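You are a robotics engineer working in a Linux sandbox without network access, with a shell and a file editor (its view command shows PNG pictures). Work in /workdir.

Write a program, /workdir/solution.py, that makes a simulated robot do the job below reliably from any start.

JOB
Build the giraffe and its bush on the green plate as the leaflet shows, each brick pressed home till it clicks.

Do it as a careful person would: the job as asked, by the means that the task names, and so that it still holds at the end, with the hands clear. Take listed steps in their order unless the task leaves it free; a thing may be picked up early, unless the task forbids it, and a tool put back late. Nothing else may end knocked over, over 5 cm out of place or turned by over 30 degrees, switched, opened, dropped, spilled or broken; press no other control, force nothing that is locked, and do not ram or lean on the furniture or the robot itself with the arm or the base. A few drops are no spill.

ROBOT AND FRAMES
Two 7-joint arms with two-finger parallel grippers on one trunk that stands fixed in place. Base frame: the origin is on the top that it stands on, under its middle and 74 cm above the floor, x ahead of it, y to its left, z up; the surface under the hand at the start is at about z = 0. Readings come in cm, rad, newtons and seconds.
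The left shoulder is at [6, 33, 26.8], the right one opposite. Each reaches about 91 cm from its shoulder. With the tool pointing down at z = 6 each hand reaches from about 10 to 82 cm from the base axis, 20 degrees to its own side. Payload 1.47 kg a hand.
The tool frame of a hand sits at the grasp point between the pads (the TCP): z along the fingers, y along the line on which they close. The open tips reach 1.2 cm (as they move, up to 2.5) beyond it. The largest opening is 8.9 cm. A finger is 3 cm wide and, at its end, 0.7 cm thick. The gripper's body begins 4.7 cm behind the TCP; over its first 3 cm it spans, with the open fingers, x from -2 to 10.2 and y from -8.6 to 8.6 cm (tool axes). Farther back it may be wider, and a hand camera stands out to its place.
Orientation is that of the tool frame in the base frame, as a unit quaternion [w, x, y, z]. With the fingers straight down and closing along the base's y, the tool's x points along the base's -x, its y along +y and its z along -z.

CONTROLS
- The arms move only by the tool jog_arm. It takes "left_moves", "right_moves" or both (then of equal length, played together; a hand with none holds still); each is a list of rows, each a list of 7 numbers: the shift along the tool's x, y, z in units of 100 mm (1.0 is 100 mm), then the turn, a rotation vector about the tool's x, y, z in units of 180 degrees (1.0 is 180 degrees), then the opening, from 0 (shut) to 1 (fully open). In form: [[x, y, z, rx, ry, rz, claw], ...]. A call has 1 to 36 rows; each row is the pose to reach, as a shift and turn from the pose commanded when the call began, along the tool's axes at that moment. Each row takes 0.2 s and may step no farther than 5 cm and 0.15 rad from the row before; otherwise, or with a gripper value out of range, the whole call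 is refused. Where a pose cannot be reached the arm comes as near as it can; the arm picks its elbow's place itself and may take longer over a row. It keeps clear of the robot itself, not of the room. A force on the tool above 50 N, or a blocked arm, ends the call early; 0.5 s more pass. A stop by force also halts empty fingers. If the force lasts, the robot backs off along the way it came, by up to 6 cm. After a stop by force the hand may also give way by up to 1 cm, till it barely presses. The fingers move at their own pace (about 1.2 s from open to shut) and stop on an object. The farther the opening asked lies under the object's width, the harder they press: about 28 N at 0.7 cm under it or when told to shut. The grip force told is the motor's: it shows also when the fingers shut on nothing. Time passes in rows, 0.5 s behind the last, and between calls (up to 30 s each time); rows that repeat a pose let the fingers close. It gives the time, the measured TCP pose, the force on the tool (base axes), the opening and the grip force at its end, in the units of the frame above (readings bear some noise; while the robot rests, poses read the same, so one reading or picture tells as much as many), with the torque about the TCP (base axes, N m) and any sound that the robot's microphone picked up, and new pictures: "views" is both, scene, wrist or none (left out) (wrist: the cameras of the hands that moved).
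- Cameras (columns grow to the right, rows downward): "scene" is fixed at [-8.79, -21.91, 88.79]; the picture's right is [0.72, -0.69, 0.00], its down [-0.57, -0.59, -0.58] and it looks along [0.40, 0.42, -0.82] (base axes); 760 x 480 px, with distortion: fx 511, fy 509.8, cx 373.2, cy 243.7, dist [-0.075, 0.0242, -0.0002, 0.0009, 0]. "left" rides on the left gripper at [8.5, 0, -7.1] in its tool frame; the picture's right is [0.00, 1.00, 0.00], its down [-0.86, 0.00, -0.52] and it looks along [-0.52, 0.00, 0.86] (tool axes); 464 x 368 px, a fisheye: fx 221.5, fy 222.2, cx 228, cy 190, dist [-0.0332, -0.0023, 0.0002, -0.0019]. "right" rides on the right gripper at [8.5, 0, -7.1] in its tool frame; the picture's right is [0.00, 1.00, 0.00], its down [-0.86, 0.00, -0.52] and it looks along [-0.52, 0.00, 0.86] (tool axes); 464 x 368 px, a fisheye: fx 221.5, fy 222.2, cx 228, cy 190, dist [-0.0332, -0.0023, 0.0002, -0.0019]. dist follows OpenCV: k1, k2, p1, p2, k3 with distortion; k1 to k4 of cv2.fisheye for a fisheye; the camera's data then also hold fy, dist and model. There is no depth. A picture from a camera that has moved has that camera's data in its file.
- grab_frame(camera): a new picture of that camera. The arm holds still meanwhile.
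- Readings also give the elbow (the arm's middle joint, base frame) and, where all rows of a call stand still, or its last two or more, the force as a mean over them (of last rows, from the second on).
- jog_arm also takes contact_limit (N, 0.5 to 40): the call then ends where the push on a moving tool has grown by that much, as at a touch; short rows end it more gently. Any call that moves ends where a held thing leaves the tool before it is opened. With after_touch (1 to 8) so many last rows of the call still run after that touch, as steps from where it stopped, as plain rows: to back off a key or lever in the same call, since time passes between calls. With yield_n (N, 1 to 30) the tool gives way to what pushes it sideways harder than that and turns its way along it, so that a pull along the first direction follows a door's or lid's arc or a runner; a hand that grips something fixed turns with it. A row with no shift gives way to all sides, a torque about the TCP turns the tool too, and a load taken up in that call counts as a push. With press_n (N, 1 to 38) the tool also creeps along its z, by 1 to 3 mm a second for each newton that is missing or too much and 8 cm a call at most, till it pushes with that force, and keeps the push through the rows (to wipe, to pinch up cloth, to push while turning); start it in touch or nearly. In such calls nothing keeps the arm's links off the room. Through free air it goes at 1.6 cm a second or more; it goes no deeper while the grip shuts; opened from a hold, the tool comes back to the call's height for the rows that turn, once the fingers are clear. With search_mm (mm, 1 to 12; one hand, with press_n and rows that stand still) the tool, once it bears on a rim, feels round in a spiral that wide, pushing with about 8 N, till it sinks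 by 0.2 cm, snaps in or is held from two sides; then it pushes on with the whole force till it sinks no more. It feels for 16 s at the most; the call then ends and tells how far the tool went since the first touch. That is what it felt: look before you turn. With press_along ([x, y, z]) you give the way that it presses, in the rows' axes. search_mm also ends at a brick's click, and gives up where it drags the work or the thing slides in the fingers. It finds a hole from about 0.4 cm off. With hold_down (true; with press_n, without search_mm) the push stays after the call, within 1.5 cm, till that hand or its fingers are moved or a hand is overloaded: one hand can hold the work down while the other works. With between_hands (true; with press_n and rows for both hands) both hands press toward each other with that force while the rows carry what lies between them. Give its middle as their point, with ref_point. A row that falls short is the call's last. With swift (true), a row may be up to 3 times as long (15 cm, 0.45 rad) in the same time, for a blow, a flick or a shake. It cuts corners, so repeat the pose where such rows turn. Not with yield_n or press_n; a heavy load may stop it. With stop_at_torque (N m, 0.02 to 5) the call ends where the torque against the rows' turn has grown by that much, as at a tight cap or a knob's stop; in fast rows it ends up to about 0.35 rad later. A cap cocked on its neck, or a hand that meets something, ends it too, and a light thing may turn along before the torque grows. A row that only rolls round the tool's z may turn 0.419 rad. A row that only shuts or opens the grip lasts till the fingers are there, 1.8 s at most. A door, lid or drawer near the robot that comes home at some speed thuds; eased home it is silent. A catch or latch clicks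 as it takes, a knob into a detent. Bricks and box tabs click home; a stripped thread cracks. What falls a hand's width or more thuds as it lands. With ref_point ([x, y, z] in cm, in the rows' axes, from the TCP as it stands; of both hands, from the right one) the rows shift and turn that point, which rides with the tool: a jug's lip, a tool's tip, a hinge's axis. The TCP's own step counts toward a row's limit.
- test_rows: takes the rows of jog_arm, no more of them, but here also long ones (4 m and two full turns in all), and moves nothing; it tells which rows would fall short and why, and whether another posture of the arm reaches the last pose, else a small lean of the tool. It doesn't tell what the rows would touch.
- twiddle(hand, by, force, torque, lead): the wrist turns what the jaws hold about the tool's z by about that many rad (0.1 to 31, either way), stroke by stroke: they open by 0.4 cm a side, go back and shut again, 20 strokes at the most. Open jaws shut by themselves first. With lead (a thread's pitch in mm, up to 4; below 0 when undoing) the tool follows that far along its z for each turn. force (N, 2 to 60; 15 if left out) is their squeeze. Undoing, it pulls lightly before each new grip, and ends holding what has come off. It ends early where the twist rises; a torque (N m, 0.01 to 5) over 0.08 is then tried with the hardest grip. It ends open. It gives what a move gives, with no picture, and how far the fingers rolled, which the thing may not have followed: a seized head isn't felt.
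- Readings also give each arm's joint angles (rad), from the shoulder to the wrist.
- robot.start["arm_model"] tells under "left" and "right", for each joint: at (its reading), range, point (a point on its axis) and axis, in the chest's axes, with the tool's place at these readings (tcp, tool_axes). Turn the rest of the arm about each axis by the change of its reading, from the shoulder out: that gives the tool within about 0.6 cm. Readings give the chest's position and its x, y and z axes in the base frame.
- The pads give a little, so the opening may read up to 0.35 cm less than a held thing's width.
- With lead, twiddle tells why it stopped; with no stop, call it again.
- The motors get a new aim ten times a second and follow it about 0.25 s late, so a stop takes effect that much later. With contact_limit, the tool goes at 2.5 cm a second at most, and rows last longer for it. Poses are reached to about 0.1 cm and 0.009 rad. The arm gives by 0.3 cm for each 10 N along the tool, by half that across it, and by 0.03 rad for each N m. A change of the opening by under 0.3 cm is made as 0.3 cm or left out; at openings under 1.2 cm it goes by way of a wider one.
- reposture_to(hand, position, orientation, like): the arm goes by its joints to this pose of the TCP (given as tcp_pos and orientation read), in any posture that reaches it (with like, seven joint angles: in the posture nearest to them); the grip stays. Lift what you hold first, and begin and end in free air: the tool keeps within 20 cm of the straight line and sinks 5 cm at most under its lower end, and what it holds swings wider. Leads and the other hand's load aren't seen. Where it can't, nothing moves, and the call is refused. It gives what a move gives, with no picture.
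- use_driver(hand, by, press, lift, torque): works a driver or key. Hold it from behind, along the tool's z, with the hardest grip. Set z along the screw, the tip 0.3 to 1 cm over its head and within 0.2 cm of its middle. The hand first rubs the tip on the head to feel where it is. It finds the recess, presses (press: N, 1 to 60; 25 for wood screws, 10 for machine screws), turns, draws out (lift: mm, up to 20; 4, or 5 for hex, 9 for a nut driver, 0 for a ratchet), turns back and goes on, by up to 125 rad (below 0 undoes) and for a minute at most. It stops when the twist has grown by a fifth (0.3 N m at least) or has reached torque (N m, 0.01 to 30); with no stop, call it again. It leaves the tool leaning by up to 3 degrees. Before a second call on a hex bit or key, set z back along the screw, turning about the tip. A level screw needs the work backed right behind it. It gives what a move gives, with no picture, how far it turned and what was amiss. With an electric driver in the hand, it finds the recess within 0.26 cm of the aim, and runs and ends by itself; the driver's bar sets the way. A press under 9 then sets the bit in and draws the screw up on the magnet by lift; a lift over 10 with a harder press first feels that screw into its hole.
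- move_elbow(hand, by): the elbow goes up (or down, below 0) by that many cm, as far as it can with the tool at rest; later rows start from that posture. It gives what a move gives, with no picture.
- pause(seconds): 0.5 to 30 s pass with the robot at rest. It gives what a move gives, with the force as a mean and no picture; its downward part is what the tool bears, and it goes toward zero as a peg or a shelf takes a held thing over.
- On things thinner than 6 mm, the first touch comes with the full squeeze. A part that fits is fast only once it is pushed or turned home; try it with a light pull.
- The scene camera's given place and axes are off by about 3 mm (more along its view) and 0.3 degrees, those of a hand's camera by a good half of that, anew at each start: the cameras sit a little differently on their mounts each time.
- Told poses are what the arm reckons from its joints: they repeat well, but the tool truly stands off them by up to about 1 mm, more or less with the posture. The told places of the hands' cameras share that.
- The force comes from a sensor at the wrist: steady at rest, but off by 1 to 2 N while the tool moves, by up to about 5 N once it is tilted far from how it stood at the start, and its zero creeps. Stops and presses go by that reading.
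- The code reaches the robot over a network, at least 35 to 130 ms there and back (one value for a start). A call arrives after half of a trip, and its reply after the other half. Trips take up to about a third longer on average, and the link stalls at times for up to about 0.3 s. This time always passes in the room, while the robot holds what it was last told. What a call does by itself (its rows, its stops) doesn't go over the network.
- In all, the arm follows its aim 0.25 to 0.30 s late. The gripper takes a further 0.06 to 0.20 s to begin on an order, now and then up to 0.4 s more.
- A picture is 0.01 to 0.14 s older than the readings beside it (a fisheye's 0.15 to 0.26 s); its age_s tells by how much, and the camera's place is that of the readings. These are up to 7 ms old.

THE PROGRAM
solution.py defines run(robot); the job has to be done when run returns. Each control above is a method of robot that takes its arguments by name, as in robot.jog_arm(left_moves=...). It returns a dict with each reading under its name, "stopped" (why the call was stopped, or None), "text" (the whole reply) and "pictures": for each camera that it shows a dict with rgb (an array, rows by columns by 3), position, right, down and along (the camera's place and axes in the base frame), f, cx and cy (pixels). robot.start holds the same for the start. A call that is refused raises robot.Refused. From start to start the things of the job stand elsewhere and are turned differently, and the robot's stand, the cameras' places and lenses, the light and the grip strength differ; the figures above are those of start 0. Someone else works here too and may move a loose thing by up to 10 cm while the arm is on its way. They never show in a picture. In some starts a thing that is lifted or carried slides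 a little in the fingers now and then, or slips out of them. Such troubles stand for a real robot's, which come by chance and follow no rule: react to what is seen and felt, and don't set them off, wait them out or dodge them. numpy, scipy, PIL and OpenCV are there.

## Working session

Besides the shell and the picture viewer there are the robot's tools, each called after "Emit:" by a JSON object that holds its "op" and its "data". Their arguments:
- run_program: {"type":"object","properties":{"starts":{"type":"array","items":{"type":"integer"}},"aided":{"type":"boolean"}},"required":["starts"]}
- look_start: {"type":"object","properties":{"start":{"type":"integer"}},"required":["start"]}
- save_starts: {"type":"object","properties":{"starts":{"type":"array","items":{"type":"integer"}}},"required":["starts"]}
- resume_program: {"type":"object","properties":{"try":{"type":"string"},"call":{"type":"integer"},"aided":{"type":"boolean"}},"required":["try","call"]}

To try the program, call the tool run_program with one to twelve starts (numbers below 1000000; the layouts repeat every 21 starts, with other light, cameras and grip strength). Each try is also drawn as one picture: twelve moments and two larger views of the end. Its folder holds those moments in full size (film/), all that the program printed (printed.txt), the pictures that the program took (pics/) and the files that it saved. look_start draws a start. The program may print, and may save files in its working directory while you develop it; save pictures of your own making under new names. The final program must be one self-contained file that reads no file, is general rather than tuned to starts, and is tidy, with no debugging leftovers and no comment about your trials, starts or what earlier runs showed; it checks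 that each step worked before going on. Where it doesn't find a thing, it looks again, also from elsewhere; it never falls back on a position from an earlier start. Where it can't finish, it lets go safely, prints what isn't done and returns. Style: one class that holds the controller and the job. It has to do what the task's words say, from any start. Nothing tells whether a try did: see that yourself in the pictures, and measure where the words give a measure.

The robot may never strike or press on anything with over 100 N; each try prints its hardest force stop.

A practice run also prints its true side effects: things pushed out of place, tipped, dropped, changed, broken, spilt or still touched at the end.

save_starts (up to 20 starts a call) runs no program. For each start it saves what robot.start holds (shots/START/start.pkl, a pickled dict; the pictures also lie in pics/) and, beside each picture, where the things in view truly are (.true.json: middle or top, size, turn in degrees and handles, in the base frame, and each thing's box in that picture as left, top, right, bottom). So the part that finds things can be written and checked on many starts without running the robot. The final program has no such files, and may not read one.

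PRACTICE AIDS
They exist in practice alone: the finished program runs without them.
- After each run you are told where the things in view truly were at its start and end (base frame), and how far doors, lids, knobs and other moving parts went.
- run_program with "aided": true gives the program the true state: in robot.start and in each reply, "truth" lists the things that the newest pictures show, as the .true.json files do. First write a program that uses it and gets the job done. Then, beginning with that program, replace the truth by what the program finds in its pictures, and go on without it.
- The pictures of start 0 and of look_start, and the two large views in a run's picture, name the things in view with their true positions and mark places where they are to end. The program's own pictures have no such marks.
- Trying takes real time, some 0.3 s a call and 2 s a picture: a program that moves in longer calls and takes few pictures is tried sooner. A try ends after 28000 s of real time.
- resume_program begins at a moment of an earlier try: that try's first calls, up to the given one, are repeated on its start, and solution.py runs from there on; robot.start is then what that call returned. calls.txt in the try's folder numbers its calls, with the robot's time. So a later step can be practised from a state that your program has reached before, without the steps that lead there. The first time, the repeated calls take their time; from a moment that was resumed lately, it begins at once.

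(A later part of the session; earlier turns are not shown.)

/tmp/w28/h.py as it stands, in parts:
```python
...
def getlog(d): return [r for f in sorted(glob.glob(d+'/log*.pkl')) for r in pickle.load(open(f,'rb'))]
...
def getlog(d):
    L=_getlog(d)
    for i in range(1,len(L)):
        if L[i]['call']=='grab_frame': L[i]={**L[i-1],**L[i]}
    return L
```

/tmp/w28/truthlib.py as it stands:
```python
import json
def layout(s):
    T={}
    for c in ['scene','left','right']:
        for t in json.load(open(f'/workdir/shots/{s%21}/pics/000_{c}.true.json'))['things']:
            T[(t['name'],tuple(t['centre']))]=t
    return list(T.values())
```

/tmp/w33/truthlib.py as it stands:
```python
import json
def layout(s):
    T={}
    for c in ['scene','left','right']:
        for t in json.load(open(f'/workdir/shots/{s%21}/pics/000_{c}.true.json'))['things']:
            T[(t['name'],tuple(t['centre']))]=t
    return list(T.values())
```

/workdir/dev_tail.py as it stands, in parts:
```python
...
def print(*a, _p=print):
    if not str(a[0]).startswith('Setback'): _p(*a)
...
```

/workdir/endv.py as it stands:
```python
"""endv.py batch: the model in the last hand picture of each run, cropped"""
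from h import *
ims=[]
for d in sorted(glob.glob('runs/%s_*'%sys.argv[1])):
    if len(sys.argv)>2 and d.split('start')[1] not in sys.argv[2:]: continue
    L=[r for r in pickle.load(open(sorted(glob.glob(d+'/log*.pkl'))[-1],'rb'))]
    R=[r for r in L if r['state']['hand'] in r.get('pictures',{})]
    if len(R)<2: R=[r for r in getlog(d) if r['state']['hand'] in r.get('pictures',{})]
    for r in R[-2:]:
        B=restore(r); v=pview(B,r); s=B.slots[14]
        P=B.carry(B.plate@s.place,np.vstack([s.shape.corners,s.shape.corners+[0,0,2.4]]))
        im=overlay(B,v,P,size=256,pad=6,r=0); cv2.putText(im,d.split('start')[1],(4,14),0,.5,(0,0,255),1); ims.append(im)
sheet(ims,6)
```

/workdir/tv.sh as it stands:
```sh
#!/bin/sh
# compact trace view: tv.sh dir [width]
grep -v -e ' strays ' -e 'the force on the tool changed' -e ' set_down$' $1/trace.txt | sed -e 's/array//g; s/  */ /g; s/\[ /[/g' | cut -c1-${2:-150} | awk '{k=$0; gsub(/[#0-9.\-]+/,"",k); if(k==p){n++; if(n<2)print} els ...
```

Emit:
{"op": "run_program", "data": {"starts": [335,336,337,338,339,340,341,342,343,344,345,346], "aided": true}}

```text
start 335: the program ran to its end; ended at 860 s after 570 calls; force stops 0; side effects: none; picture: runs/039_start335/film.png
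truly, at the start (base frame, cm): green base plate middle [29.4, 20.5, 0.5], turned 116.0 degrees; brown two-by-two brick middle [17.2, 33.3, 1.2], turned -123.0 degrees; brown two-by-two brick middle [23.2, 39.4, 1.2], turned 33.0 degrees; light green round brick middle [23.3, 32.4, 1.2], turned 177.0 degrees; yellow two-by-two brick middle [34.3, 33.4, 1.2], turned -38.0 degrees; yellow two-by-two brick middle [38.6, 50.2, 1.2], turned -177.0 degrees; yellow two-by-six brick middle [18.5, -3.0, 1.2], turned 111.0 degrees; yellow two-by-two sloped brick middle [36.2, 41.7, 1.2], turned 7.0 degrees; orange two-by-two brick middle [30.8, 49.3, 1.2], turned 174.0 degrees; yellow two-by-two brick middle [15.8, 47.9, 1.2], turned -91.0 degrees; yellow two-by-two sloped brick middle [12.1, 40.1, 1.2], turned -81.0 degrees; orange two-by-two brick middle [23.6, 45.3, 1.2], turned -45.0 degrees; yellow two-by-two brick middle [22.9, 54.5, 1.2], turned -149.0 degrees; orange two-by-two brick middle [8.8, 49.2, 1.2], turned 45.0 degrees; yellow two-by-three brick middle [10.4, -1.5, 1.2], turned -3.0 degrees; yellow two-by-three sloped brick middle [25.5, -9.7, 1.2], turned 103.0 degrees
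truly, at the end (base frame, cm): green base plate middle [27.4, 15.0, 0.5], turned 110.0 degrees; brown two-by-two brick middle [30.0, 12.5, 1.8], turned -160.0 degrees; brown two-by-two brick middle [27.8, 18.5, 1.8], turned -70.0 degrees; light green round brick middle [24.4, 13.9, 1.8], turned 110.0 degrees; yellow two-by-two brick middle [30.0, 12.5, 7.6], turned -160.0 degrees; yellow two-by-two brick middle [27.8, 18.5, 3.7], turned 110.0 degrees; yellow two-by-six brick middle [28.9, 15.5, 5.7], turned 110.0 degrees; yellow two-by-two sloped brick middle [27.8, 18.5, 7.6], turned 110.0 degrees; orange two-by-two brick middle [28.9, 15.5, 7.6], turned 20.0 degrees; yellow two-by-two brick middle [30.0, 12.6, 11.4], turned -160.0 degrees; yellow two-by-two sloped brick middle [28.9, 15.5, 9.5], turned 110.0 degrees; orange two-by-two brick middle [30.0, 12.5, 9.5], turned -160.0 degrees; yellow two-by-two brick middle [30.0, 12.5, 3.7], turned 110.0 degrees; orange two-by-two brick middle [30.0, 12.6, 13.3], turned -70.0 degrees; yellow two-by-three brick middle [30.3, 11.9, 15.3], turned -70.0 degrees; yellow two-by-three sloped brick middle [30.3, 11.9, 17.2], turned -70.0 degrees
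The giraffe and its bush are built.
END built 17 calls 570 t 859.9 cpu 55 setbacks 0

start 336: the program ran to its end; ended at 754 s after 503 calls; force stops 0; side effects: none; picture: runs/039_start336/film.png
truly, at the start (base frame, cm): green base plate middle [26.1, 19.9, 0.5], turned 152.0 degrees; brown two-by-two brick middle [16.4, 32.9, 1.2], turned -40.0 degrees; brown two-by-two brick middle [28.5, 46.0, 1.2], turned -93.0 degrees; light green round brick middle [29.9, 33.8, 1.2], turned 169.0 degrees; yellow two-by-two brick middle [39.1, 31.9, 1.2], turned -3.0 degrees; yellow two-by-two brick middle [42.2, 50.7, 1.2], turned 166.0 degrees; yellow two-by-six brick middle [19.1, -7.5, 1.2], turned -89.0 degrees; yellow two-by-two sloped brick middle [41.8, 43.5, 1.2], turned -170.0 degrees; orange two-by-two brick middle [36.4, 48.8, 1.2], turned 171.0 degrees; yellow two-by-two brick middle [22.5, 46.0, 1.2], turned -88.0 degrees; yellow two-by-two sloped brick middle [16.8, 44.8, 1.2], turned 144.0 degrees; orange two-by-two brick middle [30.0, 39.0, 1.2], turned -91.0 degrees; yellow two-by-two brick middle [30.2, 54.4, 1.2], turned 101.0 degrees; orange two-by-two brick middle [14.6, 53.4, 1.2], turned 12.0 degrees; yellow two-by-three brick middle [14.9, 5.8, 1.2], turned -21.0 degrees; yellow two-by-three sloped brick middle [28.3, 2.1, 1.2], turned -2.0 degrees
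truly, at the end (base frame, cm): green base plate middle [27.6, 20.6, 0.5], turned 150.0 degrees; brown two-by-two brick middle [31.2, 20.4, 1.8], turned -120.0 degrees; brown two-by-two brick middle [25.6, 23.5, 1.8], turned -120.0 degrees; light green round brick middle [26.1, 17.8, 1.8], turned 60.0 degrees; yellow two-by-two brick middle [31.2, 20.4, 7.6], turned -120.0 degrees; yellow two-by-two brick middle [31.2, 20.4, 3.7], turned 150.0 degrees; yellow two-by-six brick middle [28.4, 21.9, 5.7], turned -30.0 degrees; yellow two-by-two sloped brick middle [25.6, 23.5, 7.6], turned 150.0 degrees; orange two-by-two brick middle [31.2, 20.4, 9.5], turned 60.0 degrees; yellow two-by-two brick middle [31.2, 20.4, 11.4], turned -120.0 degrees; yellow two-by-two sloped brick middle [28.4, 21.9, 9.5], turned 150.0 degrees; orange two-by-two brick middle [28.4, 21.9, 7.6], turned -120.0 degrees; yellow two-by-two brick middle [25.6, 23.5, 3.7], turned 60.0 degrees; orange two-by-two brick middle [31.2, 20.4, 13.3], turned -120.0 degrees; yellow two-by-three brick middle [31.8, 20.0, 15.3], turned -30.0 degrees; yellow two-by-three sloped brick middle [31.8, 20.0, 17.2], turned -30.0 degrees
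The giraffe and its bush are built.
END built 17 calls 503 t 753.8 cpu 57 setbacks 0

start 337: the program ran to its end; ended at 748 s after 493 calls; force stops 0; side effects: none; picture: runs/039_start337/film.png
truly, at the start (base frame, cm): green base plate middle [25.8, 13.6, 0.5], turned 16.0 degrees; brown two-by-two brick middle [21.9, 37.2, 1.2], turned 85.0 degrees; brown two-by-two brick middle [28.9, 44.7, 1.2], turned -134.0 degrees; light green round brick middle [28.3, 51.6, 1.2], turned 163.0 degrees; yellow two-by-two brick middle [34.4, 34.4, 1.2], turned 57.0 degrees; yellow two-by-two brick middle [43.8, 45.5, 1.2], turned -173.0 degrees; yellow two-by-six brick middle [23.6, -5.1, 1.2], turned -7.0 degrees; yellow two-by-two sloped brick middle [42.3, 37.7, 1.2], turned -79.0 degrees; orange two-by-two brick middle [35.5, 43.8, 1.2], turned 170.0 degrees; yellow two-by-two brick middle [23.5, 46.5, 1.2], turned -90.0 degrees; yellow two-by-two sloped brick middle [18.2, 42.3, 1.2], turned 96.0 degrees; orange two-by-two brick middle [28.1, 29.9, 1.2], turned 140.0 degrees; yellow two-by-two brick middle [20.4, 51.6, 1.2], turned 81.0 degrees; orange two-by-two brick middle [15.4, 34.5, 1.2], turned -76.0 degrees; yellow two-by-three brick middle [20.9, -12.3, 1.2], turned -91.0 degrees; yellow two-by-three sloped brick middle [29.8, -19.0, 1.2], turned -20.0 degrees
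truly, at the end (base frame, cm): green base plate middle [24.8, 14.1, 0.5], turned 16.0 degrees; brown two-by-two brick middle [21.3, 14.7, 1.8], turned -164.0 degrees; light green round brick middle [25.6, 11.0, 1.8], turned 16.0 degrees; yellow two-by-two brick middle [21.3, 14.7, 3.7], turned 16.0 degrees; yellow two-by-six brick middle [24.3, 15.6, 5.7], turned 16.0 degrees; yellow two-by-two sloped brick middle [21.3, 14.8, 7.6], turned -164.0 degrees; orange two-by-two brick middle [27.4, 16.5, 9.5], turned -164.0 degrees; yellow two-by-two brick middle [27.4, 16.5, 11.4], turned -164.0 degrees; yellow two-by-two sloped brick middle [24.3, 15.6, 9.5], turned -164.0 degrees; orange two-by-two brick middle [24.3, 15.6, 7.6], turned 106.0 degrees; yellow two-by-two brick middle [27.4, 16.5, 7.6], turned 16.0 degrees; orange two-by-two brick middle [27.4, 16.5, 13.3], turned -164.0 degrees; yellow two-by-three brick middle [28.1, 16.8, 15.3], turned 16.0 degrees; yellow two-by-three sloped brick middle [28.1, 16.8, 17.2], turned 16.0 degrees; brown round brick middle [26.8, 15.6, 19.1], turned 27.0 degrees; brown round brick middle [26.4, 17.1, 19.1], turned 99.0 degrees
The giraffe and its bush are built.
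END built 17 calls 493 t 748.4 cpu 51 setbacks 0

start 338: the program ran to its end; ended at 780 s after 509 calls; force stops 0; side effects: none; picture: runs/039_start338/film.png
truly, at the start (base frame, cm): green base plate middle [27.7, 13.6, 0.5], turned 28.0 degrees; brown two-by-two brick middle [22.4, 37.3, 1.2], turned 130.0 degrees; brown two-by-two brick middle [30.5, 52.4, 1.2], turned -92.0 degrees; light green round brick middle [27.6, 46.3, 1.2], turned 20.0 degrees; yellow two-by-two brick middle [32.7, 27.1, 1.2], turned 90.0 degrees; yellow two-by-two brick middle [42.2, 44.7, 1.2], turned 11.0 degrees; yellow two-by-six brick middle [18.3, -2.5, 1.2], turned 32.0 degrees; yellow two-by-two sloped brick middle [42.2, 36.6, 1.2], turned 24.0 degrees; orange two-by-two brick middle [43.1, 30.7, 1.2], turned 146.0 degrees; yellow two-by-two brick middle [22.1, 42.8, 1.2], turned -85.0 degrees; yellow two-by-two sloped brick middle [23.2, 31.7, 1.2], turned 8.0 degrees; orange two-by-two brick middle [30.6, 33.5, 1.2], turned 108.0 degrees; yellow two-by-two brick middle [30.4, 40.3, 1.2], turned 57.0 degrees; orange two-by-two brick middle [14.0, 40.4, 1.2], turned -34.0 degrees; yellow two-by-three brick middle [20.1, -9.9, 1.2], turned -8.0 degrees; yellow two-by-three sloped brick middle [29.1, -0.4, 1.2], turned 27.0 degrees
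truly, at the end (base frame, cm): green base plate middle [26.9, 14.4, 0.5], turned 31.0 degrees; brown two-by-two brick middle [24.9, 11.3, 1.8], turned 121.0 degrees; brown two-by-two brick middle [30.4, 14.6, 1.8], turned -149.0 degrees; light green round brick middle [25.2, 17.1, 1.8], turned -59.0 degrees; yellow two-by-two brick middle [30.4, 14.6, 3.7], turned 31.0 degrees; yellow two-by-two brick middle [24.9, 11.3, 3.7], turned -59.0 degrees; yellow two-by-six brick middle [27.7, 13.0, 5.7], turned 31.0 degrees; yellow two-by-two sloped brick middle [30.4, 14.6, 7.6], turned 31.0 degrees; orange two-by-two brick middle [24.9, 11.3, 9.5], turned 121.0 degrees; yellow two-by-two brick middle [24.9, 11.4, 11.4], turned 121.0 degrees; yellow two-by-two sloped brick middle [27.7, 13.0, 9.5], turned 31.0 degrees; yellow two-by-two brick middle [24.9, 11.3, 7.6], turned 31.0 degrees; orange two-by-two brick middle [25.0, 11.4, 13.3], turned -149.0 degrees; yellow two-by-three brick middle [24.3, 11.0, 15.3], turned 31.0 degrees; yellow two-by-three sloped brick middle [24.3, 11.0, 17.2], turned -149.0 degrees; brown round brick middle [25.3, 12.5, 19.1], turned -146.0 degrees
The giraffe and its bush are built.
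END built 17 calls 509 t 780.0 cpu 58 setbacks 0

start 339: the program ran to its end; ended at 748 s after 495 calls; force stops 0; side effects: none; picture: runs/039_start339/film.png
truly, at the start (base frame, cm): green base plate middle [27.6, 20.7, 0.5], turned -99.0 degrees; brown two-by-two brick middle [16.3, 49.8, 1.2], turned 158.0 degrees; brown two-by-two brick middle [30.4, 38.9, 1.2], turned 139.0 degrees; light green round brick middle [30.0, 33.2, 1.2], turned -171.0 degrees; yellow two-by-two brick middle [41.5, 32.4, 1.2], turned 115.0 degrees; yellow two-by-two brick middle [41.5, 48.6, 1.2], turned -165.0 degrees; yellow two-by-six brick middle [27.1, -4.0, 1.2], turned -174.0 degrees; yellow two-by-two sloped brick middle [42.1, 41.4, 1.2], turned -100.0 degrees; orange two-by-two brick middle [34.2, 46.2, 1.2], turned 159.0 degrees; yellow two-by-two brick middle [22.4, 50.2, 1.2], turned -97.0 degrees; yellow two-by-two sloped brick middle [19.8, 40.8, 1.2], turned 127.0 degrees; orange two-by-two brick middle [24.0, 56.0, 1.2], turned -50.0 degrees; yellow two-by-two brick middle [28.8, 48.5, 1.2], turned -99.0 degrees; orange two-by-two brick middle [24.2, 34.3, 1.2], turned -157.0 degrees; yellow two-by-three brick middle [15.7, -0.6, 1.2], turned 77.0 degrees; yellow two-by-three sloped brick middle [31.2, 5.8, 1.2], turned 19.0 degrees
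truly, at the end (base frame, cm): green base plate middle [26.5, 21.2, 0.5], turned -102.0 degrees; brown two-by-two brick middle [27.4, 17.7, 1.8], turned 78.0 degrees; brown two-by-two brick middle [28.7, 24.0, 1.8], turned 168.0 degrees; light green round brick middle [23.4, 21.8, 1.8], turned 168.0 degrees; yellow two-by-two brick middle [27.4, 17.7, 7.6], turned 78.0 degrees; yellow two-by-two brick middle [28.7, 24.0, 3.7], turned 168.0 degrees; yellow two-by-six brick middle [28.0, 20.9, 5.7], turned -102.0 degrees; yellow two-by-two sloped brick middle [28.7, 24.0, 7.6], turned 78.0 degrees; orange two-by-two brick middle [28.0, 20.9, 7.6], turned 78.0 degrees; yellow two-by-two brick middle [27.4, 17.7, 3.7], turned 168.0 degrees; yellow two-by-two sloped brick middle [28.0, 20.9, 9.5], turned 78.0 degrees; orange two-by-two brick middle [27.4, 17.7, 9.5], turned 168.0 degrees; yellow two-by-two brick middle [27.4, 17.7, 11.4], turned -102.0 degrees; orange two-by-two brick middle [27.4, 17.8, 13.3], turned 168.0 degrees; yellow two-by-three brick middle [27.2, 17.0, 15.3], turned 78.0 degrees; yellow two-by-three sloped brick middle [27.2, 17.0, 17.2], turned -102.0 degrees
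The giraffe and its bush are built.
END built 17 calls 495 t 747.5 cpu 53 setbacks 1

start 340: the program ran to its end; ended at 769 s after 517 calls; force stops 0; side effects: none; picture: runs/039_start340/film.png
truly, at the start (base frame, cm): green base plate middle [25.3, 13.5, 0.5], turned -171.0 degrees; brown two-by-two brick middle [19.2, 45.4, 1.2], turned 31.0 degrees; brown two-by-two brick middle [24.9, 46.4, 1.2], turned -88.0 degrees; light green round brick middle [24.2, 34.7, 1.2], turned 174.0 degrees; yellow two-by-two brick middle [33.0, 38.1, 1.2], turned 113.0 degrees; yellow two-by-two brick middle [37.0, 50.5, 1.2], turned -180.0 degrees; yellow two-by-six brick middle [21.3, -11.1, 1.2], turned 86.0 degrees; yellow two-by-two sloped brick middle [37.5, 45.2, 1.2], turned -89.0 degrees; orange two-by-two brick middle [31.9, 49.6, 1.2], turned -180.0 degrees; yellow two-by-two brick middle [15.7, 52.8, 1.2], turned -98.0 degrees; yellow two-by-two sloped brick middle [18.4, 31.9, 1.2], turned -166.0 degrees; orange two-by-two brick middle [23.1, 39.6, 1.2], turned -90.0 degrees; yellow two-by-two brick middle [22.7, 54.0, 1.2], turned -87.0 degrees; orange two-by-two brick middle [12.7, 42.4, 1.2], turned -129.0 degrees; yellow two-by-three brick middle [16.7, -1.2, 1.2], turned 23.0 degrees; yellow two-by-three sloped brick middle [24.8, 2.4, 1.2], turned -153.0 degrees
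truly, at the end (base frame, cm): green base plate middle [24.4, 14.3, 0.5], turned -177.0 degrees; brown two-by-two brick middle [27.5, 16.0, 1.8], turned -87.0 degrees; brown two-by-two brick middle [21.1, 15.7, 1.8], turned -177.0 degrees; light green round brick middle [24.6, 11.1, 1.8], turned 93.0 degrees; yellow two-by-two brick middle [21.1, 15.7, 3.7], turned 3.0 degrees; yellow two-by-two brick middle [27.5, 16.1, 7.6], turned 93.0 degrees; yellow two-by-six brick middle [24.3, 15.9, 5.7], turned -177.0 degrees; yellow two-by-two sloped brick middle [21.1, 15.7, 7.6], turned -177.0 degrees; orange two-by-two brick middle [24.3, 15.9, 7.6], turned -177.0 degrees; yellow two-by-two brick middle [27.5, 16.1, 11.4], turned -177.0 degrees; yellow two-by-two sloped brick middle [24.3, 15.9, 9.5], turned -177.0 degrees; orange two-by-two brick middle [27.5, 16.1, 9.5], turned -87.0 degrees; yellow two-by-two brick middle [27.5, 16.0, 3.7], turned -177.0 degrees; orange two-by-two brick middle [27.4, 16.1, 13.3], turned -177.0 degrees; yellow two-by-three brick middle [28.2, 16.1, 15.3], turned 3.0 degrees; yellow two-by-three sloped brick middle [28.2, 16.1, 17.2], turned 3.0 degrees
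The giraffe and its bush are built.
END built 17 calls 517 t 769.4 cpu 71 setbacks 1

start 341: the program ran to its end; ended at 871 s after 605 calls; force stops 0; side effects: none; picture: runs/039_start341/film.png
truly, at the start (base frame, cm): green base plate middle [25.5, 16.5, 0.5], turned -23.0 degrees; brown two-by-two brick middle [16.6, 48.5, 1.2], turned -51.0 degrees; brown two-by-two brick middle [21.3, 57.4, 1.2], turned -71.0 degrees; light green round brick middle [23.6, 31.8, 1.2], turned 176.0 degrees; yellow two-by-two brick middle [35.1, 31.8, 1.2], turned -160.0 degrees; yellow two-by-two brick middle [41.3, 48.8, 1.2], turned 137.0 degrees; yellow two-by-six brick middle [26.2, -15.0, 1.2], turned -48.0 degrees; yellow two-by-two sloped brick middle [38.7, 42.6, 1.2], turned 55.0 degrees; orange two-by-two brick middle [31.6, 49.6, 1.2], turned -173.0 degrees; yellow two-by-two brick middle [22.1, 51.1, 1.2], turned -97.0 degrees; yellow two-by-two sloped brick middle [24.0, 37.3, 1.2], turned 6.0 degrees; orange two-by-two brick middle [29.5, 41.9, 1.2], turned -87.0 degrees; yellow two-by-two brick middle [28.9, 56.0, 1.2], turned 164.0 degrees; orange two-by-two brick middle [18.4, 42.1, 1.2], turned 68.0 degrees; yellow two-by-three brick middle [22.6, -2.9, 1.2], turned -63.0 degrees; yellow two-by-three sloped brick middle [28.7, 3.3, 1.2], turned 89.0 degrees
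truly, at the end (base frame, cm): green base plate middle [25.0, 15.6, 0.5], turned -25.0 degrees; brown two-by-two brick middle [28.5, 15.6, 1.8], turned -115.0 degrees; light green round brick middle [23.6, 12.7, 1.8], turned 155.0 degrees; yellow two-by-two brick middle [28.5, 15.6, 3.7], turned 65.0 degrees; yellow two-by-six brick middle [25.6, 17.0, 5.7], turned -25.0 degrees; yellow two-by-two sloped brick middle [22.7, 18.4, 7.6], turned 155.0 degrees; orange two-by-two brick middle [28.5, 15.6, 9.5], turned 155.0 degrees; yellow two-by-two brick middle [28.5, 15.6, 7.6], turned 155.0 degrees; yellow two-by-two sloped brick middle [25.6, 17.0, 9.5], turned 155.0 degrees; yellow two-by-two brick middle [28.5, 15.6, 11.4], turned 65.0 degrees; orange two-by-two brick middle [28.5, 15.6, 13.3], turned -25.0 degrees; yellow two-by-three brick middle [29.2, 15.3, 15.3], turned -25.0 degrees; yellow two-by-three sloped brick middle [29.2, 15.3, 17.2], turned -25.0 degrees; brown round brick middle [28.1, 16.7, 19.1], turned -41.0 degrees; brown round brick middle [27.4, 15.3, 19.1], turned -8.0 degrees
The giraffe and its bush are built.
END built 17 calls 605 t 871.2 cpu 56 setbacks 1

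start 342: the program ran to its end; ended at 814 s after 528 calls; force stops 0; side effects: none; picture: runs/039_start342/film.png
truly, at the start (base frame, cm): green base plate middle [26.6, 14.9, 0.5], turned -179.0 degrees; brown two-by-two brick middle [22.5, 39.6, 1.2], turned 117.0 degrees; brown two-by-two brick middle [29.2, 40.7, 1.2], turned -91.0 degrees; light green round brick middle [27.6, 30.6, 1.2], turned 75.0 degrees; yellow two-by-two brick middle [41.6, 27.2, 1.2], turned 122.0 degrees; yellow two-by-two brick middle [42.7, 45.9, 1.2], turned 176.0 degrees; yellow two-by-six brick middle [18.7, -13.5, 1.2], turned 76.0 degrees; yellow two-by-two sloped brick middle [40.0, 34.9, 1.2], turned -76.0 degrees; orange two-by-two brick middle [37.0, 45.1, 1.2], turned 172.0 degrees; yellow two-by-two brick middle [21.0, 48.9, 1.2], turned -82.0 degrees; yellow two-by-two sloped brick middle [16.8, 27.5, 1.2], turned 144.0 degrees; orange two-by-two brick middle [28.0, 51.5, 1.2], turned 85.0 degrees; yellow two-by-two brick middle [29.5, 46.4, 1.2], turned -94.0 degrees; orange two-by-two brick middle [14.8, 38.6, 1.2], turned 139.0 degrees; yellow two-by-three brick middle [16.8, -2.6, 1.2], turned -78.0 degrees; yellow two-by-three sloped brick middle [27.3, 0.7, 1.2], turned -122.0 degrees
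truly, at the end (base frame, cm): green base plate middle [25.6, 15.5, 0.5], turned 179.0 degrees; brown two-by-two brick middle [28.9, 17.1, 1.8], turned 89.0 degrees; brown two-by-two brick middle [22.5, 17.2, 1.8], turned -91.0 degrees; light green round brick middle [25.6, 12.3, 1.8], turned -1.0 degrees; yellow two-by-two brick middle [22.5, 17.1, 3.7], turned 89.0 degrees; yellow two-by-two brick middle [28.9, 17.1, 3.7], turned 179.0 degrees; yellow two-by-six brick middle [25.7, 17.1, 5.7], turned 179.0 degrees; yellow two-by-two sloped brick middle [22.5, 17.1, 7.6], turned 179.0 degrees; orange two-by-two brick middle [28.8, 17.0, 9.5], turned 89.0 degrees; yellow two-by-two brick middle [28.8, 17.0, 11.4], turned 179.0 degrees; yellow two-by-two sloped brick middle [25.6, 17.1, 9.5], turned 179.0 degrees; orange two-by-two brick middle [25.7, 17.1, 7.6], turned -1.0 degrees; yellow two-by-two brick middle [28.9, 17.0, 7.6], turned 179.0 degrees; orange two-by-two brick middle [28.8, 17.0, 13.3], turned 89.0 degrees; yellow two-by-three brick middle [29.6, 17.0, 15.3], turned -1.0 degrees; yellow two-by-three sloped brick middle [29.6, 17.0, 17.2], turned -1.0 degrees
The giraffe and its bush are built.
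END built 17 calls 528 t 813.7 cpu 54 setbacks 1

start 343: the program ran to its end; ended at 854 s after 573 calls; force stops 0; side effects: none; picture: runs/039_start343/film.png
truly, at the start (base frame, cm): green base plate middle [26.2, 11.1, 0.5], turned -176.0 degrees; brown two-by-two brick middle [23.1, 35.2, 1.2], turned -98.0 degrees; brown two-by-two brick middle [29.3, 41.6, 1.2], turned -70.0 degrees; light green round brick middle [27.6, 29.5, 1.2], turned 168.0 degrees; yellow two-by-two brick middle [40.9, 28.9, 1.2], turned 26.0 degrees; yellow two-by-two brick middle [34.8, 26.6, 1.2], turned -33.0 degrees; yellow two-by-six brick middle [23.1, -18.9, 1.2], turned 109.0 degrees; yellow two-by-two sloped brick middle [40.0, 39.1, 1.2], turned -106.0 degrees; orange two-by-two brick middle [32.6, 49.0, 1.2], turned 175.0 degrees; yellow two-by-two brick middle [19.2, 44.3, 1.2], turned -83.0 degrees; yellow two-by-two sloped brick middle [13.9, 40.0, 1.2], turned -162.0 degrees; orange two-by-two brick middle [30.7, 35.8, 1.2], turned -176.0 degrees; yellow two-by-two brick middle [21.7, 51.1, 1.2], turned -126.0 degrees; orange two-by-two brick middle [16.1, 31.9, 1.2], turned -171.0 degrees; yellow two-by-three brick middle [19.2, -8.0, 1.2], turned 45.0 degrees; yellow two-by-three sloped brick middle [30.4, -5.7, 1.2], turned 135.0 degrees
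truly, at the end (base frame, cm): green base plate middle [25.6, 11.6, 0.5], turned -178.0 degrees; brown two-by-two brick middle [28.7, 13.3, 1.8], turned -178.0 degrees; brown two-by-two brick middle [22.3, 13.1, 1.8], turned -88.0 degrees; light green round brick middle [25.7, 8.4, 1.8], turned 92.0 degrees; yellow two-by-two brick middle [28.7, 13.3, 3.7], turned 2.0 degrees; yellow two-by-two brick middle [22.3, 13.1, 3.7], turned -88.0 degrees; yellow two-by-six brick middle [25.5, 13.2, 5.7], turned -178.0 degrees; yellow two-by-two sloped brick middle [22.3, 13.1, 7.6], turned -178.0 degrees; orange two-by-two brick middle [28.7, 13.3, 9.5], turned 92.0 degrees; yellow two-by-two brick middle [28.7, 13.3, 11.4], turned -178.0 degrees; yellow two-by-two sloped brick middle [25.5, 13.2, 9.5], turned -178.0 degrees; orange two-by-two brick middle [25.5, 13.2, 7.6], turned -178.0 degrees; yellow two-by-two brick middle [28.7, 13.3, 7.6], turned -178.0 degrees; orange two-by-two brick middle [28.7, 13.3, 13.3], turned -178.0 degrees; yellow two-by-three brick middle [29.5, 13.4, 15.3], turned -178.0 degrees; yellow two-by-three sloped brick middle [29.5, 13.4, 17.2], turned 2.0 degrees
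The giraffe and its bush are built.
END built 17 calls 573 t 854.2 cpu 60 setbacks 2

start 344: the program ran to its end; ended at 932 s after 633 calls; force stops 0; side effects: none; picture: runs/039_start344/film.png
truly, at the start (base frame, cm): green base plate middle [25.9, 21.3, 0.5], turned 103.0 degrees; brown two-by-two brick middle [15.2, 43.3, 1.2], turned -9.0 degrees; brown two-by-two brick middle [22.5, 45.0, 1.2], turned -97.0 degrees; light green round brick middle [23.1, 32.6, 1.2], turned -172.0 degrees; yellow two-by-two brick middle [34.8, 38.4, 1.2], turned 119.0 degrees; yellow two-by-two brick middle [29.2, 55.2, 1.2], turned -94.0 degrees; yellow two-by-six brick middle [18.9, -11.8, 1.2], turned 173.0 degrees; yellow two-by-two sloped brick middle [38.9, 46.8, 1.2], turned -38.0 degrees; orange two-by-two brick middle [30.4, 47.4, 1.2], turned -155.0 degrees; yellow two-by-two brick middle [18.0, 53.0, 1.2], turned -57.0 degrees; yellow two-by-two sloped brick middle [10.0, 40.8, 1.2], turned 79.0 degrees; orange two-by-two brick middle [24.0, 39.7, 1.2], turned -89.0 degrees; yellow two-by-two brick middle [24.2, 56.1, 1.2], turned -2.0 degrees; orange two-by-two brick middle [17.1, 35.7, 1.2], turned -77.0 degrees; yellow two-by-three brick middle [18.7, -3.4, 1.2], turned 134.0 degrees; yellow two-by-three sloped brick middle [30.0, 4.8, 1.2], turned 127.0 degrees
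truly, at the end (base frame, cm): green base plate middle [25.8, 20.4, 0.5], turned 105.0 degrees; brown two-by-two brick middle [28.2, 17.8, 1.8], turned -75.0 degrees; brown two-by-two brick middle [26.6, 23.9, 1.8], turned -75.0 degrees; light green round brick middle [22.8, 19.6, 1.8], turned 105.0 degrees; yellow two-by-two brick middle [26.6, 23.9, 3.7], turned 105.0 degrees; yellow two-by-two brick middle [28.2, 17.8, 7.6], turned -165.0 degrees; yellow two-by-six brick middle [27.4, 20.9, 5.7], turned -75.0 degrees; yellow two-by-two sloped brick middle [26.5, 23.9, 7.6], turned 105.0 degrees; orange two-by-two brick middle [27.4, 20.8, 7.6], turned 105.0 degrees; yellow two-by-two brick middle [28.2, 17.8, 3.7], turned -165.0 degrees; yellow two-by-two sloped brick middle [27.4, 20.9, 9.5], turned 105.0 degrees; orange two-by-two brick middle [28.2, 17.8, 9.5], turned 105.0 degrees; yellow two-by-two brick middle [28.2, 17.8, 11.4], turned -75.0 degrees; orange two-by-two brick middle [28.2, 17.8, 13.3], turned -165.0 degrees; yellow two-by-three brick middle [28.4, 17.0, 15.3], turned 105.0 degrees; yellow two-by-three sloped brick middle [28.4, 17.0, 17.2], turned -75.0 degrees
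The giraffe and its bush are built.
END built 17 calls 633 t 932.2 cpu 65 setbacks 3

start 345: the program ran to its end; ended at 1051 s after 669 calls; force stops 0; side effects: none; picture: runs/039_start345/film.png
truly, at the start (base frame, cm): green base plate middle [29.0, 17.2, 0.5], turned -104.0 degrees; brown two-by-two brick middle [8.1, 42.1, 1.2], turned 16.0 degrees; brown two-by-two brick middle [23.4, 45.7, 1.2], turned 107.0 degrees; light green round brick middle [24.0, 34.5, 1.2], turned 178.0 degrees; yellow two-by-two brick middle [29.7, 36.8, 1.2], turned 19.0 degrees; yellow two-by-two brick middle [36.0, 48.8, 1.2], turned 165.0 degrees; yellow two-by-six brick middle [18.1, -7.5, 1.2], turned 135.0 degrees; yellow two-by-two sloped brick middle [36.6, 41.1, 1.2], turned -109.0 degrees; orange two-by-two brick middle [30.1, 48.8, 1.2], turned -175.0 degrees; yellow two-by-two brick middle [17.3, 50.2, 1.2], turned -105.0 degrees; yellow two-by-two sloped brick middle [15.7, 34.2, 1.2], turned -121.0 degrees; orange two-by-two brick middle [23.5, 39.9, 1.2], turned -94.0 degrees; yellow two-by-two brick middle [23.7, 55.3, 1.2], turned 169.0 degrees; orange two-by-two brick middle [9.6, 52.8, 1.2], turned -146.0 degrees; yellow two-by-three brick middle [8.2, 5.6, 1.2], turned -58.0 degrees; yellow two-by-three sloped brick middle [23.2, 2.8, 1.2], turned -164.0 degrees
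truly, at the end (base frame, cm): green base plate middle [27.8, 17.6, 0.5], turned -105.0 degrees; brown two-by-two brick middle [28.6, 14.1, 1.8], turned -105.0 degrees; brown two-by-two brick middle [30.2, 20.3, 1.8], turned -15.0 degrees; light green round brick middle [24.8, 18.4, 1.8], turned 75.0 degrees; yellow two-by-two brick middle [30.2, 20.3, 3.7], turned -15.0 degrees; yellow two-by-two brick middle [28.5, 14.1, 3.7], turned 165.0 degrees; yellow two-by-six brick middle [29.4, 17.2, 5.7], turned 75.0 degrees; yellow two-by-two sloped brick middle [30.2, 20.3, 7.6], turned 75.0 degrees; orange two-by-two brick middle [29.4, 17.2, 7.6], turned 75.0 degrees; yellow two-by-two brick middle [28.5, 14.1, 11.4], turned 165.0 degrees; yellow two-by-two sloped brick middle [29.4, 17.2, 9.5], turned 75.0 degrees; orange two-by-two brick middle [28.5, 14.1, 13.3], turned -105.0 degrees; yellow two-by-two brick middle [28.5, 14.1, 7.6], turned 75.0 degrees; orange two-by-two brick middle [28.5, 14.1, 9.5], turned -15.0 degrees; yellow two-by-three brick middle [28.3, 13.4, 15.3], turned -105.0 degrees; yellow two-by-three sloped brick middle [28.3, 13.4, 17.2], turned -105.0 degrees
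The giraffe and its bush are built.
END built 17 calls 669 t 1050.6 cpu 82 setbacks 2

start 346: the program ran to its end; ended at 950 s after 651 calls; force stops 0; side effects: none; picture: runs/039_start346/film.png
truly, at the start (base frame, cm): green base plate middle [20.6, -17.7, 0.5], turned -73.0 degrees; brown two-by-two brick middle [8.4, 6.3, 1.2], turned -54.0 degrees; brown two-by-two brick middle [24.8, 5.5, 1.2], turned 61.0 degrees; light green round brick middle [23.9, -5.9, 1.2], turned -177.0 degrees; yellow two-by-two brick middle [36.0, -6.9, 1.2], turned -73.0 degrees; yellow two-by-two brick middle [33.2, 2.4, 1.2], turned 178.0 degrees; yellow two-by-six brick middle [22.1, -52.9, 1.2], turned -33.0 degrees; yellow two-by-two sloped brick middle [31.2, 8.2, 1.2], turned 42.0 degrees; orange two-by-two brick middle [38.9, 8.2, 1.2], turned -4.0 degrees; yellow two-by-two brick middle [15.1, 9.5, 1.2], turned -77.0 degrees; yellow two-by-two sloped brick middle [9.9, -1.4, 1.2], turned -165.0 degrees; orange two-by-two brick middle [24.2, -0.2, 1.2], turned -92.0 degrees; yellow two-by-two brick middle [13.5, 15.7, 1.2], turned -92.0 degrees; orange two-by-two brick middle [15.8, 1.2, 1.2], turned -42.0 degrees; yellow two-by-three brick middle [15.3, -37.4, 1.2], turned -53.0 degrees; yellow two-by-three sloped brick middle [25.0, -37.3, 1.2], turned -6.0 degrees
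truly, at the end (base frame, cm): green base plate middle [34.0, -34.7, 0.5], turned -93.0 degrees; brown two-by-two brick middle [32.6, -31.4, 1.8], turned 177.0 degrees; brown two-by-two brick middle [32.3, -37.8, 1.8], turned -3.0 degrees; light green round brick middle [37.2, -34.8, 1.8], turned 87.0 degrees; yellow two-by-two brick middle [32.6, -31.4, 3.7], turned 177.0 degrees; yellow two-by-two brick middle [32.3, -37.8, 3.7], turned 87.0 degrees; yellow two-by-six brick middle [32.4, -34.6, 5.7], turned 87.0 degrees; yellow two-by-two sloped brick middle [32.2, -37.8, 7.6], turned -93.0 degrees; orange two-by-two brick middle [32.5, -31.4, 13.3], turned -93.0 degrees; yellow two-by-two brick middle [32.6, -31.4, 7.6], turned 177.0 degrees; yellow two-by-two sloped brick middle [32.4, -34.6, 9.5], turned -93.0 degrees; orange two-by-two brick middle [32.4, -34.6, 7.6], turned 177.0 degrees; yellow two-by-two brick middle [32.5, -31.4, 11.4], turned -93.0 degrees; orange two-by-two brick middle [32.5, -31.4, 9.5], turned -93.0 degrees; yellow two-by-three brick middle [32.5, -30.6, 15.3], turned 87.0 degrees; yellow two-by-three sloped brick middle [32.5, -30.6, 17.2], turned 87.0 degrees
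The giraffe and its bush are built.
END built 17 calls 651 t 949.7 cpu 71 setbacks 3
```

```bash
cd /workdir; cp -r src src_v10; for d in runs/039_*; do echo $d; grep -e '!!' -e 'shift' -e heard -e tamp -e 'survey' $d/trace.txt | sed 's/  */ /g' | cut -c1-130 | tail -n +2; done; python3 endv.py 039
```

```text
runs/039_start335
runs/039_start336
 #10 shift_plate from [25.98 19.98] -28
 #24 shifted to [29.16 19.93] -28
runs/039_start337
runs/039_start338
runs/039_start339
!! #95 take: RuntimeError("the fingers did not close on the brick's sides")
runs/039_start340
!! #20 take: RuntimeError("the fingers did not close on the brick's sides")
runs/039_start341
!! #78 fit_held: RuntimeError('the brick has slid in the fingers')
 #199 shift_plate from [24.96 16.49] -25
 #207 shifted to [26.47 15.18] -24
runs/039_start342
!! #213 jog: RuntimeError('the brick has slipped out of the fingers')
runs/039_start343
!! #49 take: RuntimeError("the fingers did not close on the brick's sides")
!! #87 plug: RuntimeError('the brick does not find the studs')
runs/039_start344
 #11 shift_plate from [26.25 21.5 ] -77
 #24 shifted to [27.58 19.92] -75
!! #71 move: RuntimeError('the left hand did not get through: out of reach')
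!! #196 jog: RuntimeError('the brick has slipped out of the fingers')
!! #427 jog: RuntimeError('the brick has slipped out of the fingers')
runs/039_start345
!! #315 jog: RuntimeError('the brick has slipped out of the fingers')
!! #492 jog: RuntimeError('the brick has slipped out of the fingers')
runs/039_start346
 #10 shift_plate from [ 20.66 -17.64] 106
 #27 shifted to [ 26.47 -17.81] 102
!! #106 fit_held: RuntimeError('the brick has slid in the fingers')
!! #121 take: RuntimeError('the brick has caught on the model')
!! #618 jog: RuntimeError('the brick has slipped out of the fingers')
```

View /workdir/v/a.png

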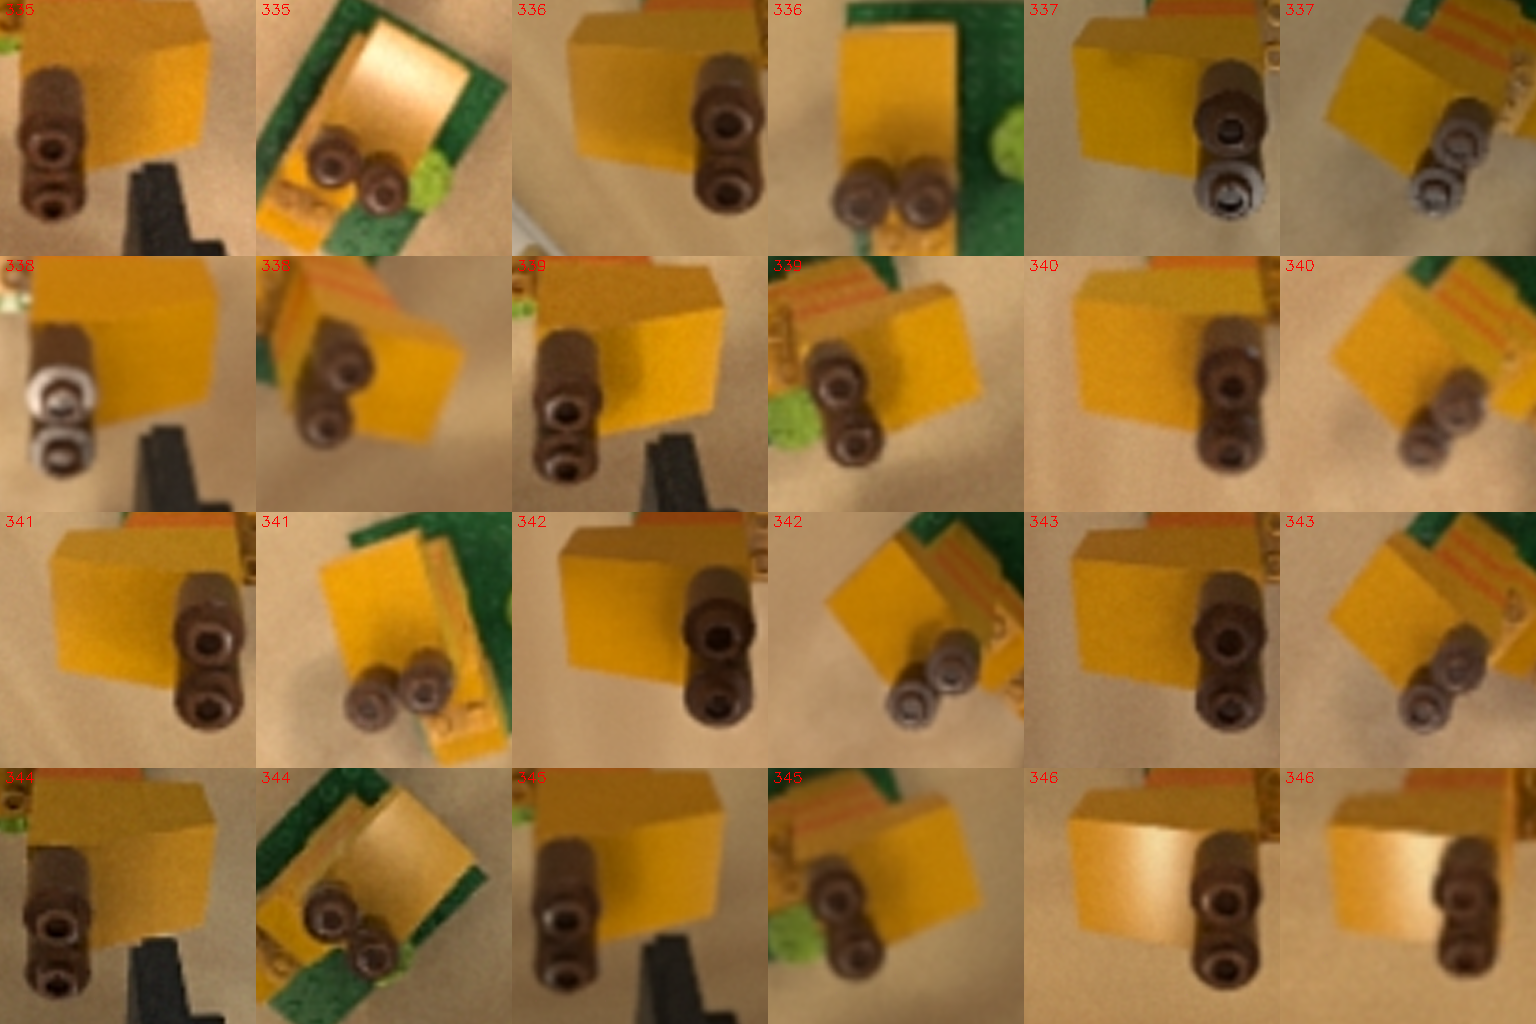

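```bash
cd /workdir; cat > /tmp/a.py <<'E'
import sys; sys.path.insert(0,'/workdir')
from h import *
for d in sys.argv[1:]:
    L=getlog(d); last=None
    for r in L:
        t=[t for t in r.get('truth') or [] if 'plate' in t['name']]
        if t:
            c=np.r_[t[0]['centre'],t[0]['yaw']/10]
            if last is not None and np.abs(c-last).max()>.65: h=r['state']['hand']; print(d[-3:],ln,'->',r['n'],'built',r['state']['built'],last,c,t[0]['tilt'],'held',r['state']['held'] and r['state']['held'][:2],r[h+'_tcp_pos'])
            last=c; ln=r['n']
E
python3 /tmp/a.py runs/039_*; ./tv.sh runs/039_start346 160 | sed -n '/#27 shifted/,/STEP 3/p' | tail -42
```

```text
335 30 -> 31 built 0 [29.4 20.5  0.5 11.6] [28.5 14.3  0.5 11.6] 0 held None [20.15, 12.07, 5.46]
336 20 -> 21 built 0 [26.1 19.9  0.5 15.2] [29.1 19.8  0.5 15.2] 0 held None [29.09, 19.93, 3.5]
341 203 -> 204 built 5 [25.  16.5  0.5 -2.4] [26.5 15.1  0.5 -2.4] 0 held None [29.51, 10.16, 3.48]
342 195 -> 196 built 5 [ 26.3  15.1   0.5 -18. ] [26.2 15.1  0.5 18. ] 0 held ('yellow', '2x6') [26.12, 16.68, 8.03]
344 20 -> 21 built 0 [25.9 21.3  0.5 10.3] [27.5 19.9  0.5 10.6] 0 held None [27.81, 20.02, 3.45]
346 23 -> 24 built 0 [ 20.6 -17.7   0.5  -7.3] [ 26.5 -17.7   0.5  -7.8] 0 held None [25.98, -15.21, 3.47]
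346 106 -> 107 built 2 [ 26.4 -18.    0.9  -7.9] [ 26.4 -18.    7.4  -7.9] 0 held ('brown', '2x2') [24.28, -15.13, 11.11]
346 110 -> 112 built 2 [ 26.4 -18.    7.4  -7.9] [ 35.3 -34.7   5.9  -8.7] 1 held ('brown', '2x2') [33.56, -31.6, 9.7]
346 112 -> 113 built 2 [ 35.3 -34.7   5.9  -8.7] [ 35.3 -34.6   0.9  -8.7] 1 held ('brown', '2x2') [33.6, -31.53, 4.63]
346 119 -> 120 built 2 [ 35.3 -34.6   0.5  -8.9] [ 35.3 -34.6   1.3  -8.9] 0 held ('brown', '2x2/2') [34.13, -31.42, 5.47]
346 120 -> 121 built 2 [ 35.3 -34.6   1.3  -8.9] [ 35.3 -34.6   0.6  -8.9] 0 held ('brown', '2x2/2') [34.16, -31.39, 4.76]
346 121 -> 122 built 2 [ 35.3 -34.6   0.6  -8.9] [ 35.3 -34.6   1.4  -8.9] 0 held ('brown', '2x2/2') [34.17, -31.39, 5.55]
346 122 -> 123 built 2 [ 35.3 -34.6   1.4  -8.9] [ 35.3 -34.6   0.7  -8.9] 0 held ('brown', '2x2/2') [34.16, -31.4, 4.78]
346 124 -> 125 built 2 [ 35.3 -34.4   0.7  -8.9] [ 35.3 -34.7   1.7  -8.9] 8 held ('brown', '2x2/2') [34.18, -31.46, 5.56]
346 125 -> 126 built 2 [ 35.3 -34.7   1.7  -8.9] [ 35.3 -34.6   0.7  -8.9] 1 held ('brown', '2x2/2') [34.16, -31.4, 4.91]
346 130 -> 131 built 2 [ 35.1 -34.6   0.7  -8.9] [ 35.4 -34.6   1.5  -8.9] 11 held ('brown', '2x2/2') [34.18, -31.35, 5.56]
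346 131 -> 132 built 2 [ 35.4 -34.6   1.5  -8.9] [ 35.3 -34.6   0.6  -8.9] 1 held ('brown', '2x2/2') [34.2, -31.43, 4.87]
346 256 -> 257 built 5 [ 35.  -34.3   0.5  -9.1] [ 35.  -34.3   1.2  -9.1] 0 held ('yellow', '2x6') [33.4, -34.24, 8.94]
 #39 aim [-0.06 -0.03 4.17] [0.13 -0.1 -0.42] held [-0.02 0. 3.04] (0.62, 0.76)
 #41 aim [-0. 0.01 0.7 ] [-0.25 0.2 0.25] held [-0.03 -0. 3.04] (0.7, 0.74)
 #42 touch 0.05 F [-0.1 -0.5 3.3]
 #43 rub dz -0.10 rad -0.09 tan 0.01 F [0.5 -0.8 3.1]
 #47 press 15-25 -> clk 1 sunk 0.33 over -0.10 Fz [8. 8. 15. 1.] z [-0.04 -0.27 -0.32 -0.33]
 #47 plug travel 0.43 clicks 1 bias [0. 0.]
#49 t92.0 cpu9 STEP 1 brown 2x2
 #53 move right b2x2 [24.81 5.44 0. ] tilt0.0 m2.09 rg19 r43 psi-4 p-0 gap4.7 cost0.3 r23 psi-19 p-0
 #63 aim [-0.03 -0.01 4.22] [-0.09 -0.24 -0.05] held [-0. 0. 3.09] (0.63, 0.66)
 #65 aim [-0.02 0.02 0.69] [-0.09 -0.24 -0.16] held [-0. 0. 3.09] (0.63, 0.64)
 #66 touch 0.03 F [-1.4 -0.8 5.3]
 #67 rub dz -0.13 rad -0.06 tan 0.03 F [0. -0.9 3.6]
 #71 press 15-25 -> clk 1 sunk 0.29 over -0.09 Fz [9. 8. 16. 0.] z [-0.12 -0.28 -0.29 -0.29]
 #71 plug travel 0.42 clicks 1 bias [0. 0.]
#73 t125.1 cpu11 STEP 2 brown 2x2
 #80 move right b2x2 [8.31 6.23 0. ] tilt0.0 m1.93 rg19 r40 psi-50 p-15 gap4.7 cost20.0 ROUGH [-0.26 0. 0. ]
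 #94 move right b2x2 [23.04 7.53 0. ] tilt0.0 m1.97 rg19 r44 psi0 p-0 gap4.7 cost0.6 r25 psi-33 p-0
 #102 aim [-0. 0.03 4.21] [-0.23 -0.02 0.01] held [-0.07 0. 3.06] (0.69, 0.67)
 #104 aim [-0.04 0.05 0.78] [-0.23 -0.02 0.19] held [-0.07 0. 3.06] (0.69, 0.64)
 #105 touch 0.16 F [-0.5 -0.7 4.9]
!! #106 fit_held: RuntimeError('the brick has slid in the fingers')
 #106 RECOVER
 #116 gather {('brown', '2x2'): ([33.5, -31.5, 0. ])}
 #116 move right b2x2/2 [33.45 -31.32 1.55] tilt0.4 m1.80 rg19 r28 psi-2 p-0 gap4.9 cost21.8 ROUGH [-0.58 0.57 0. ]
 #121 lifts_model True
!! #121 take: RuntimeError('the brick has caught on the model')
 #121 RECOVER
 #123 lifts_model True
 #126 lifts_model True
   ...x5
 #137 lifts_model False
 #147 gather {('brown', '2x2'): ([25.2 , -16.31, 0. ])}
 #151 move right y2x3 slope [24.99 -37.29 0. ] tilt0.0 m2.13 rg19 r20 psi6 p-0 gap4.7 cost20.6 ROUGH [-0. 0. 0.]
#165 t259.0 cpu20 STEP 2 brown 2x2
 #169 move right b2x2 [25.69 -16.47 0. ] tilt0.0 m1.79 rg19 r26 psi43 p0 gap4.7 cost0.7 r28 psi-3 p0
 #177 aim [0.01 0.03 4.2 ] [-0.11 -0. 0.1 ] held [-0.18 -0. 3.12] (0.73, 0.68)
 #179 aim [-0.01 -0.01 0.72] [-0.11 -0. 0.11] held [-0.18 -0. 3.12] (0.73, 0.64)
 #181 touch -0.07 F [-1.9 -0.2 6.1]
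 #182 rub dz -0.19 rad -0.10 tan -0.05 F [0. -0.3 0.3]
 #187 press 15-25 -> clk 1 sunk 0.35 over -0.21 Fz [7. 8. 9. 16. 1.] z [-0.05 -0.21 -0.34 -0.35 -0.35]
 #187 plug travel 0.54 clicks 1 bias [0. 0.]
#189 t291.7 cpu21 STEP 3 yellow 2x2
```

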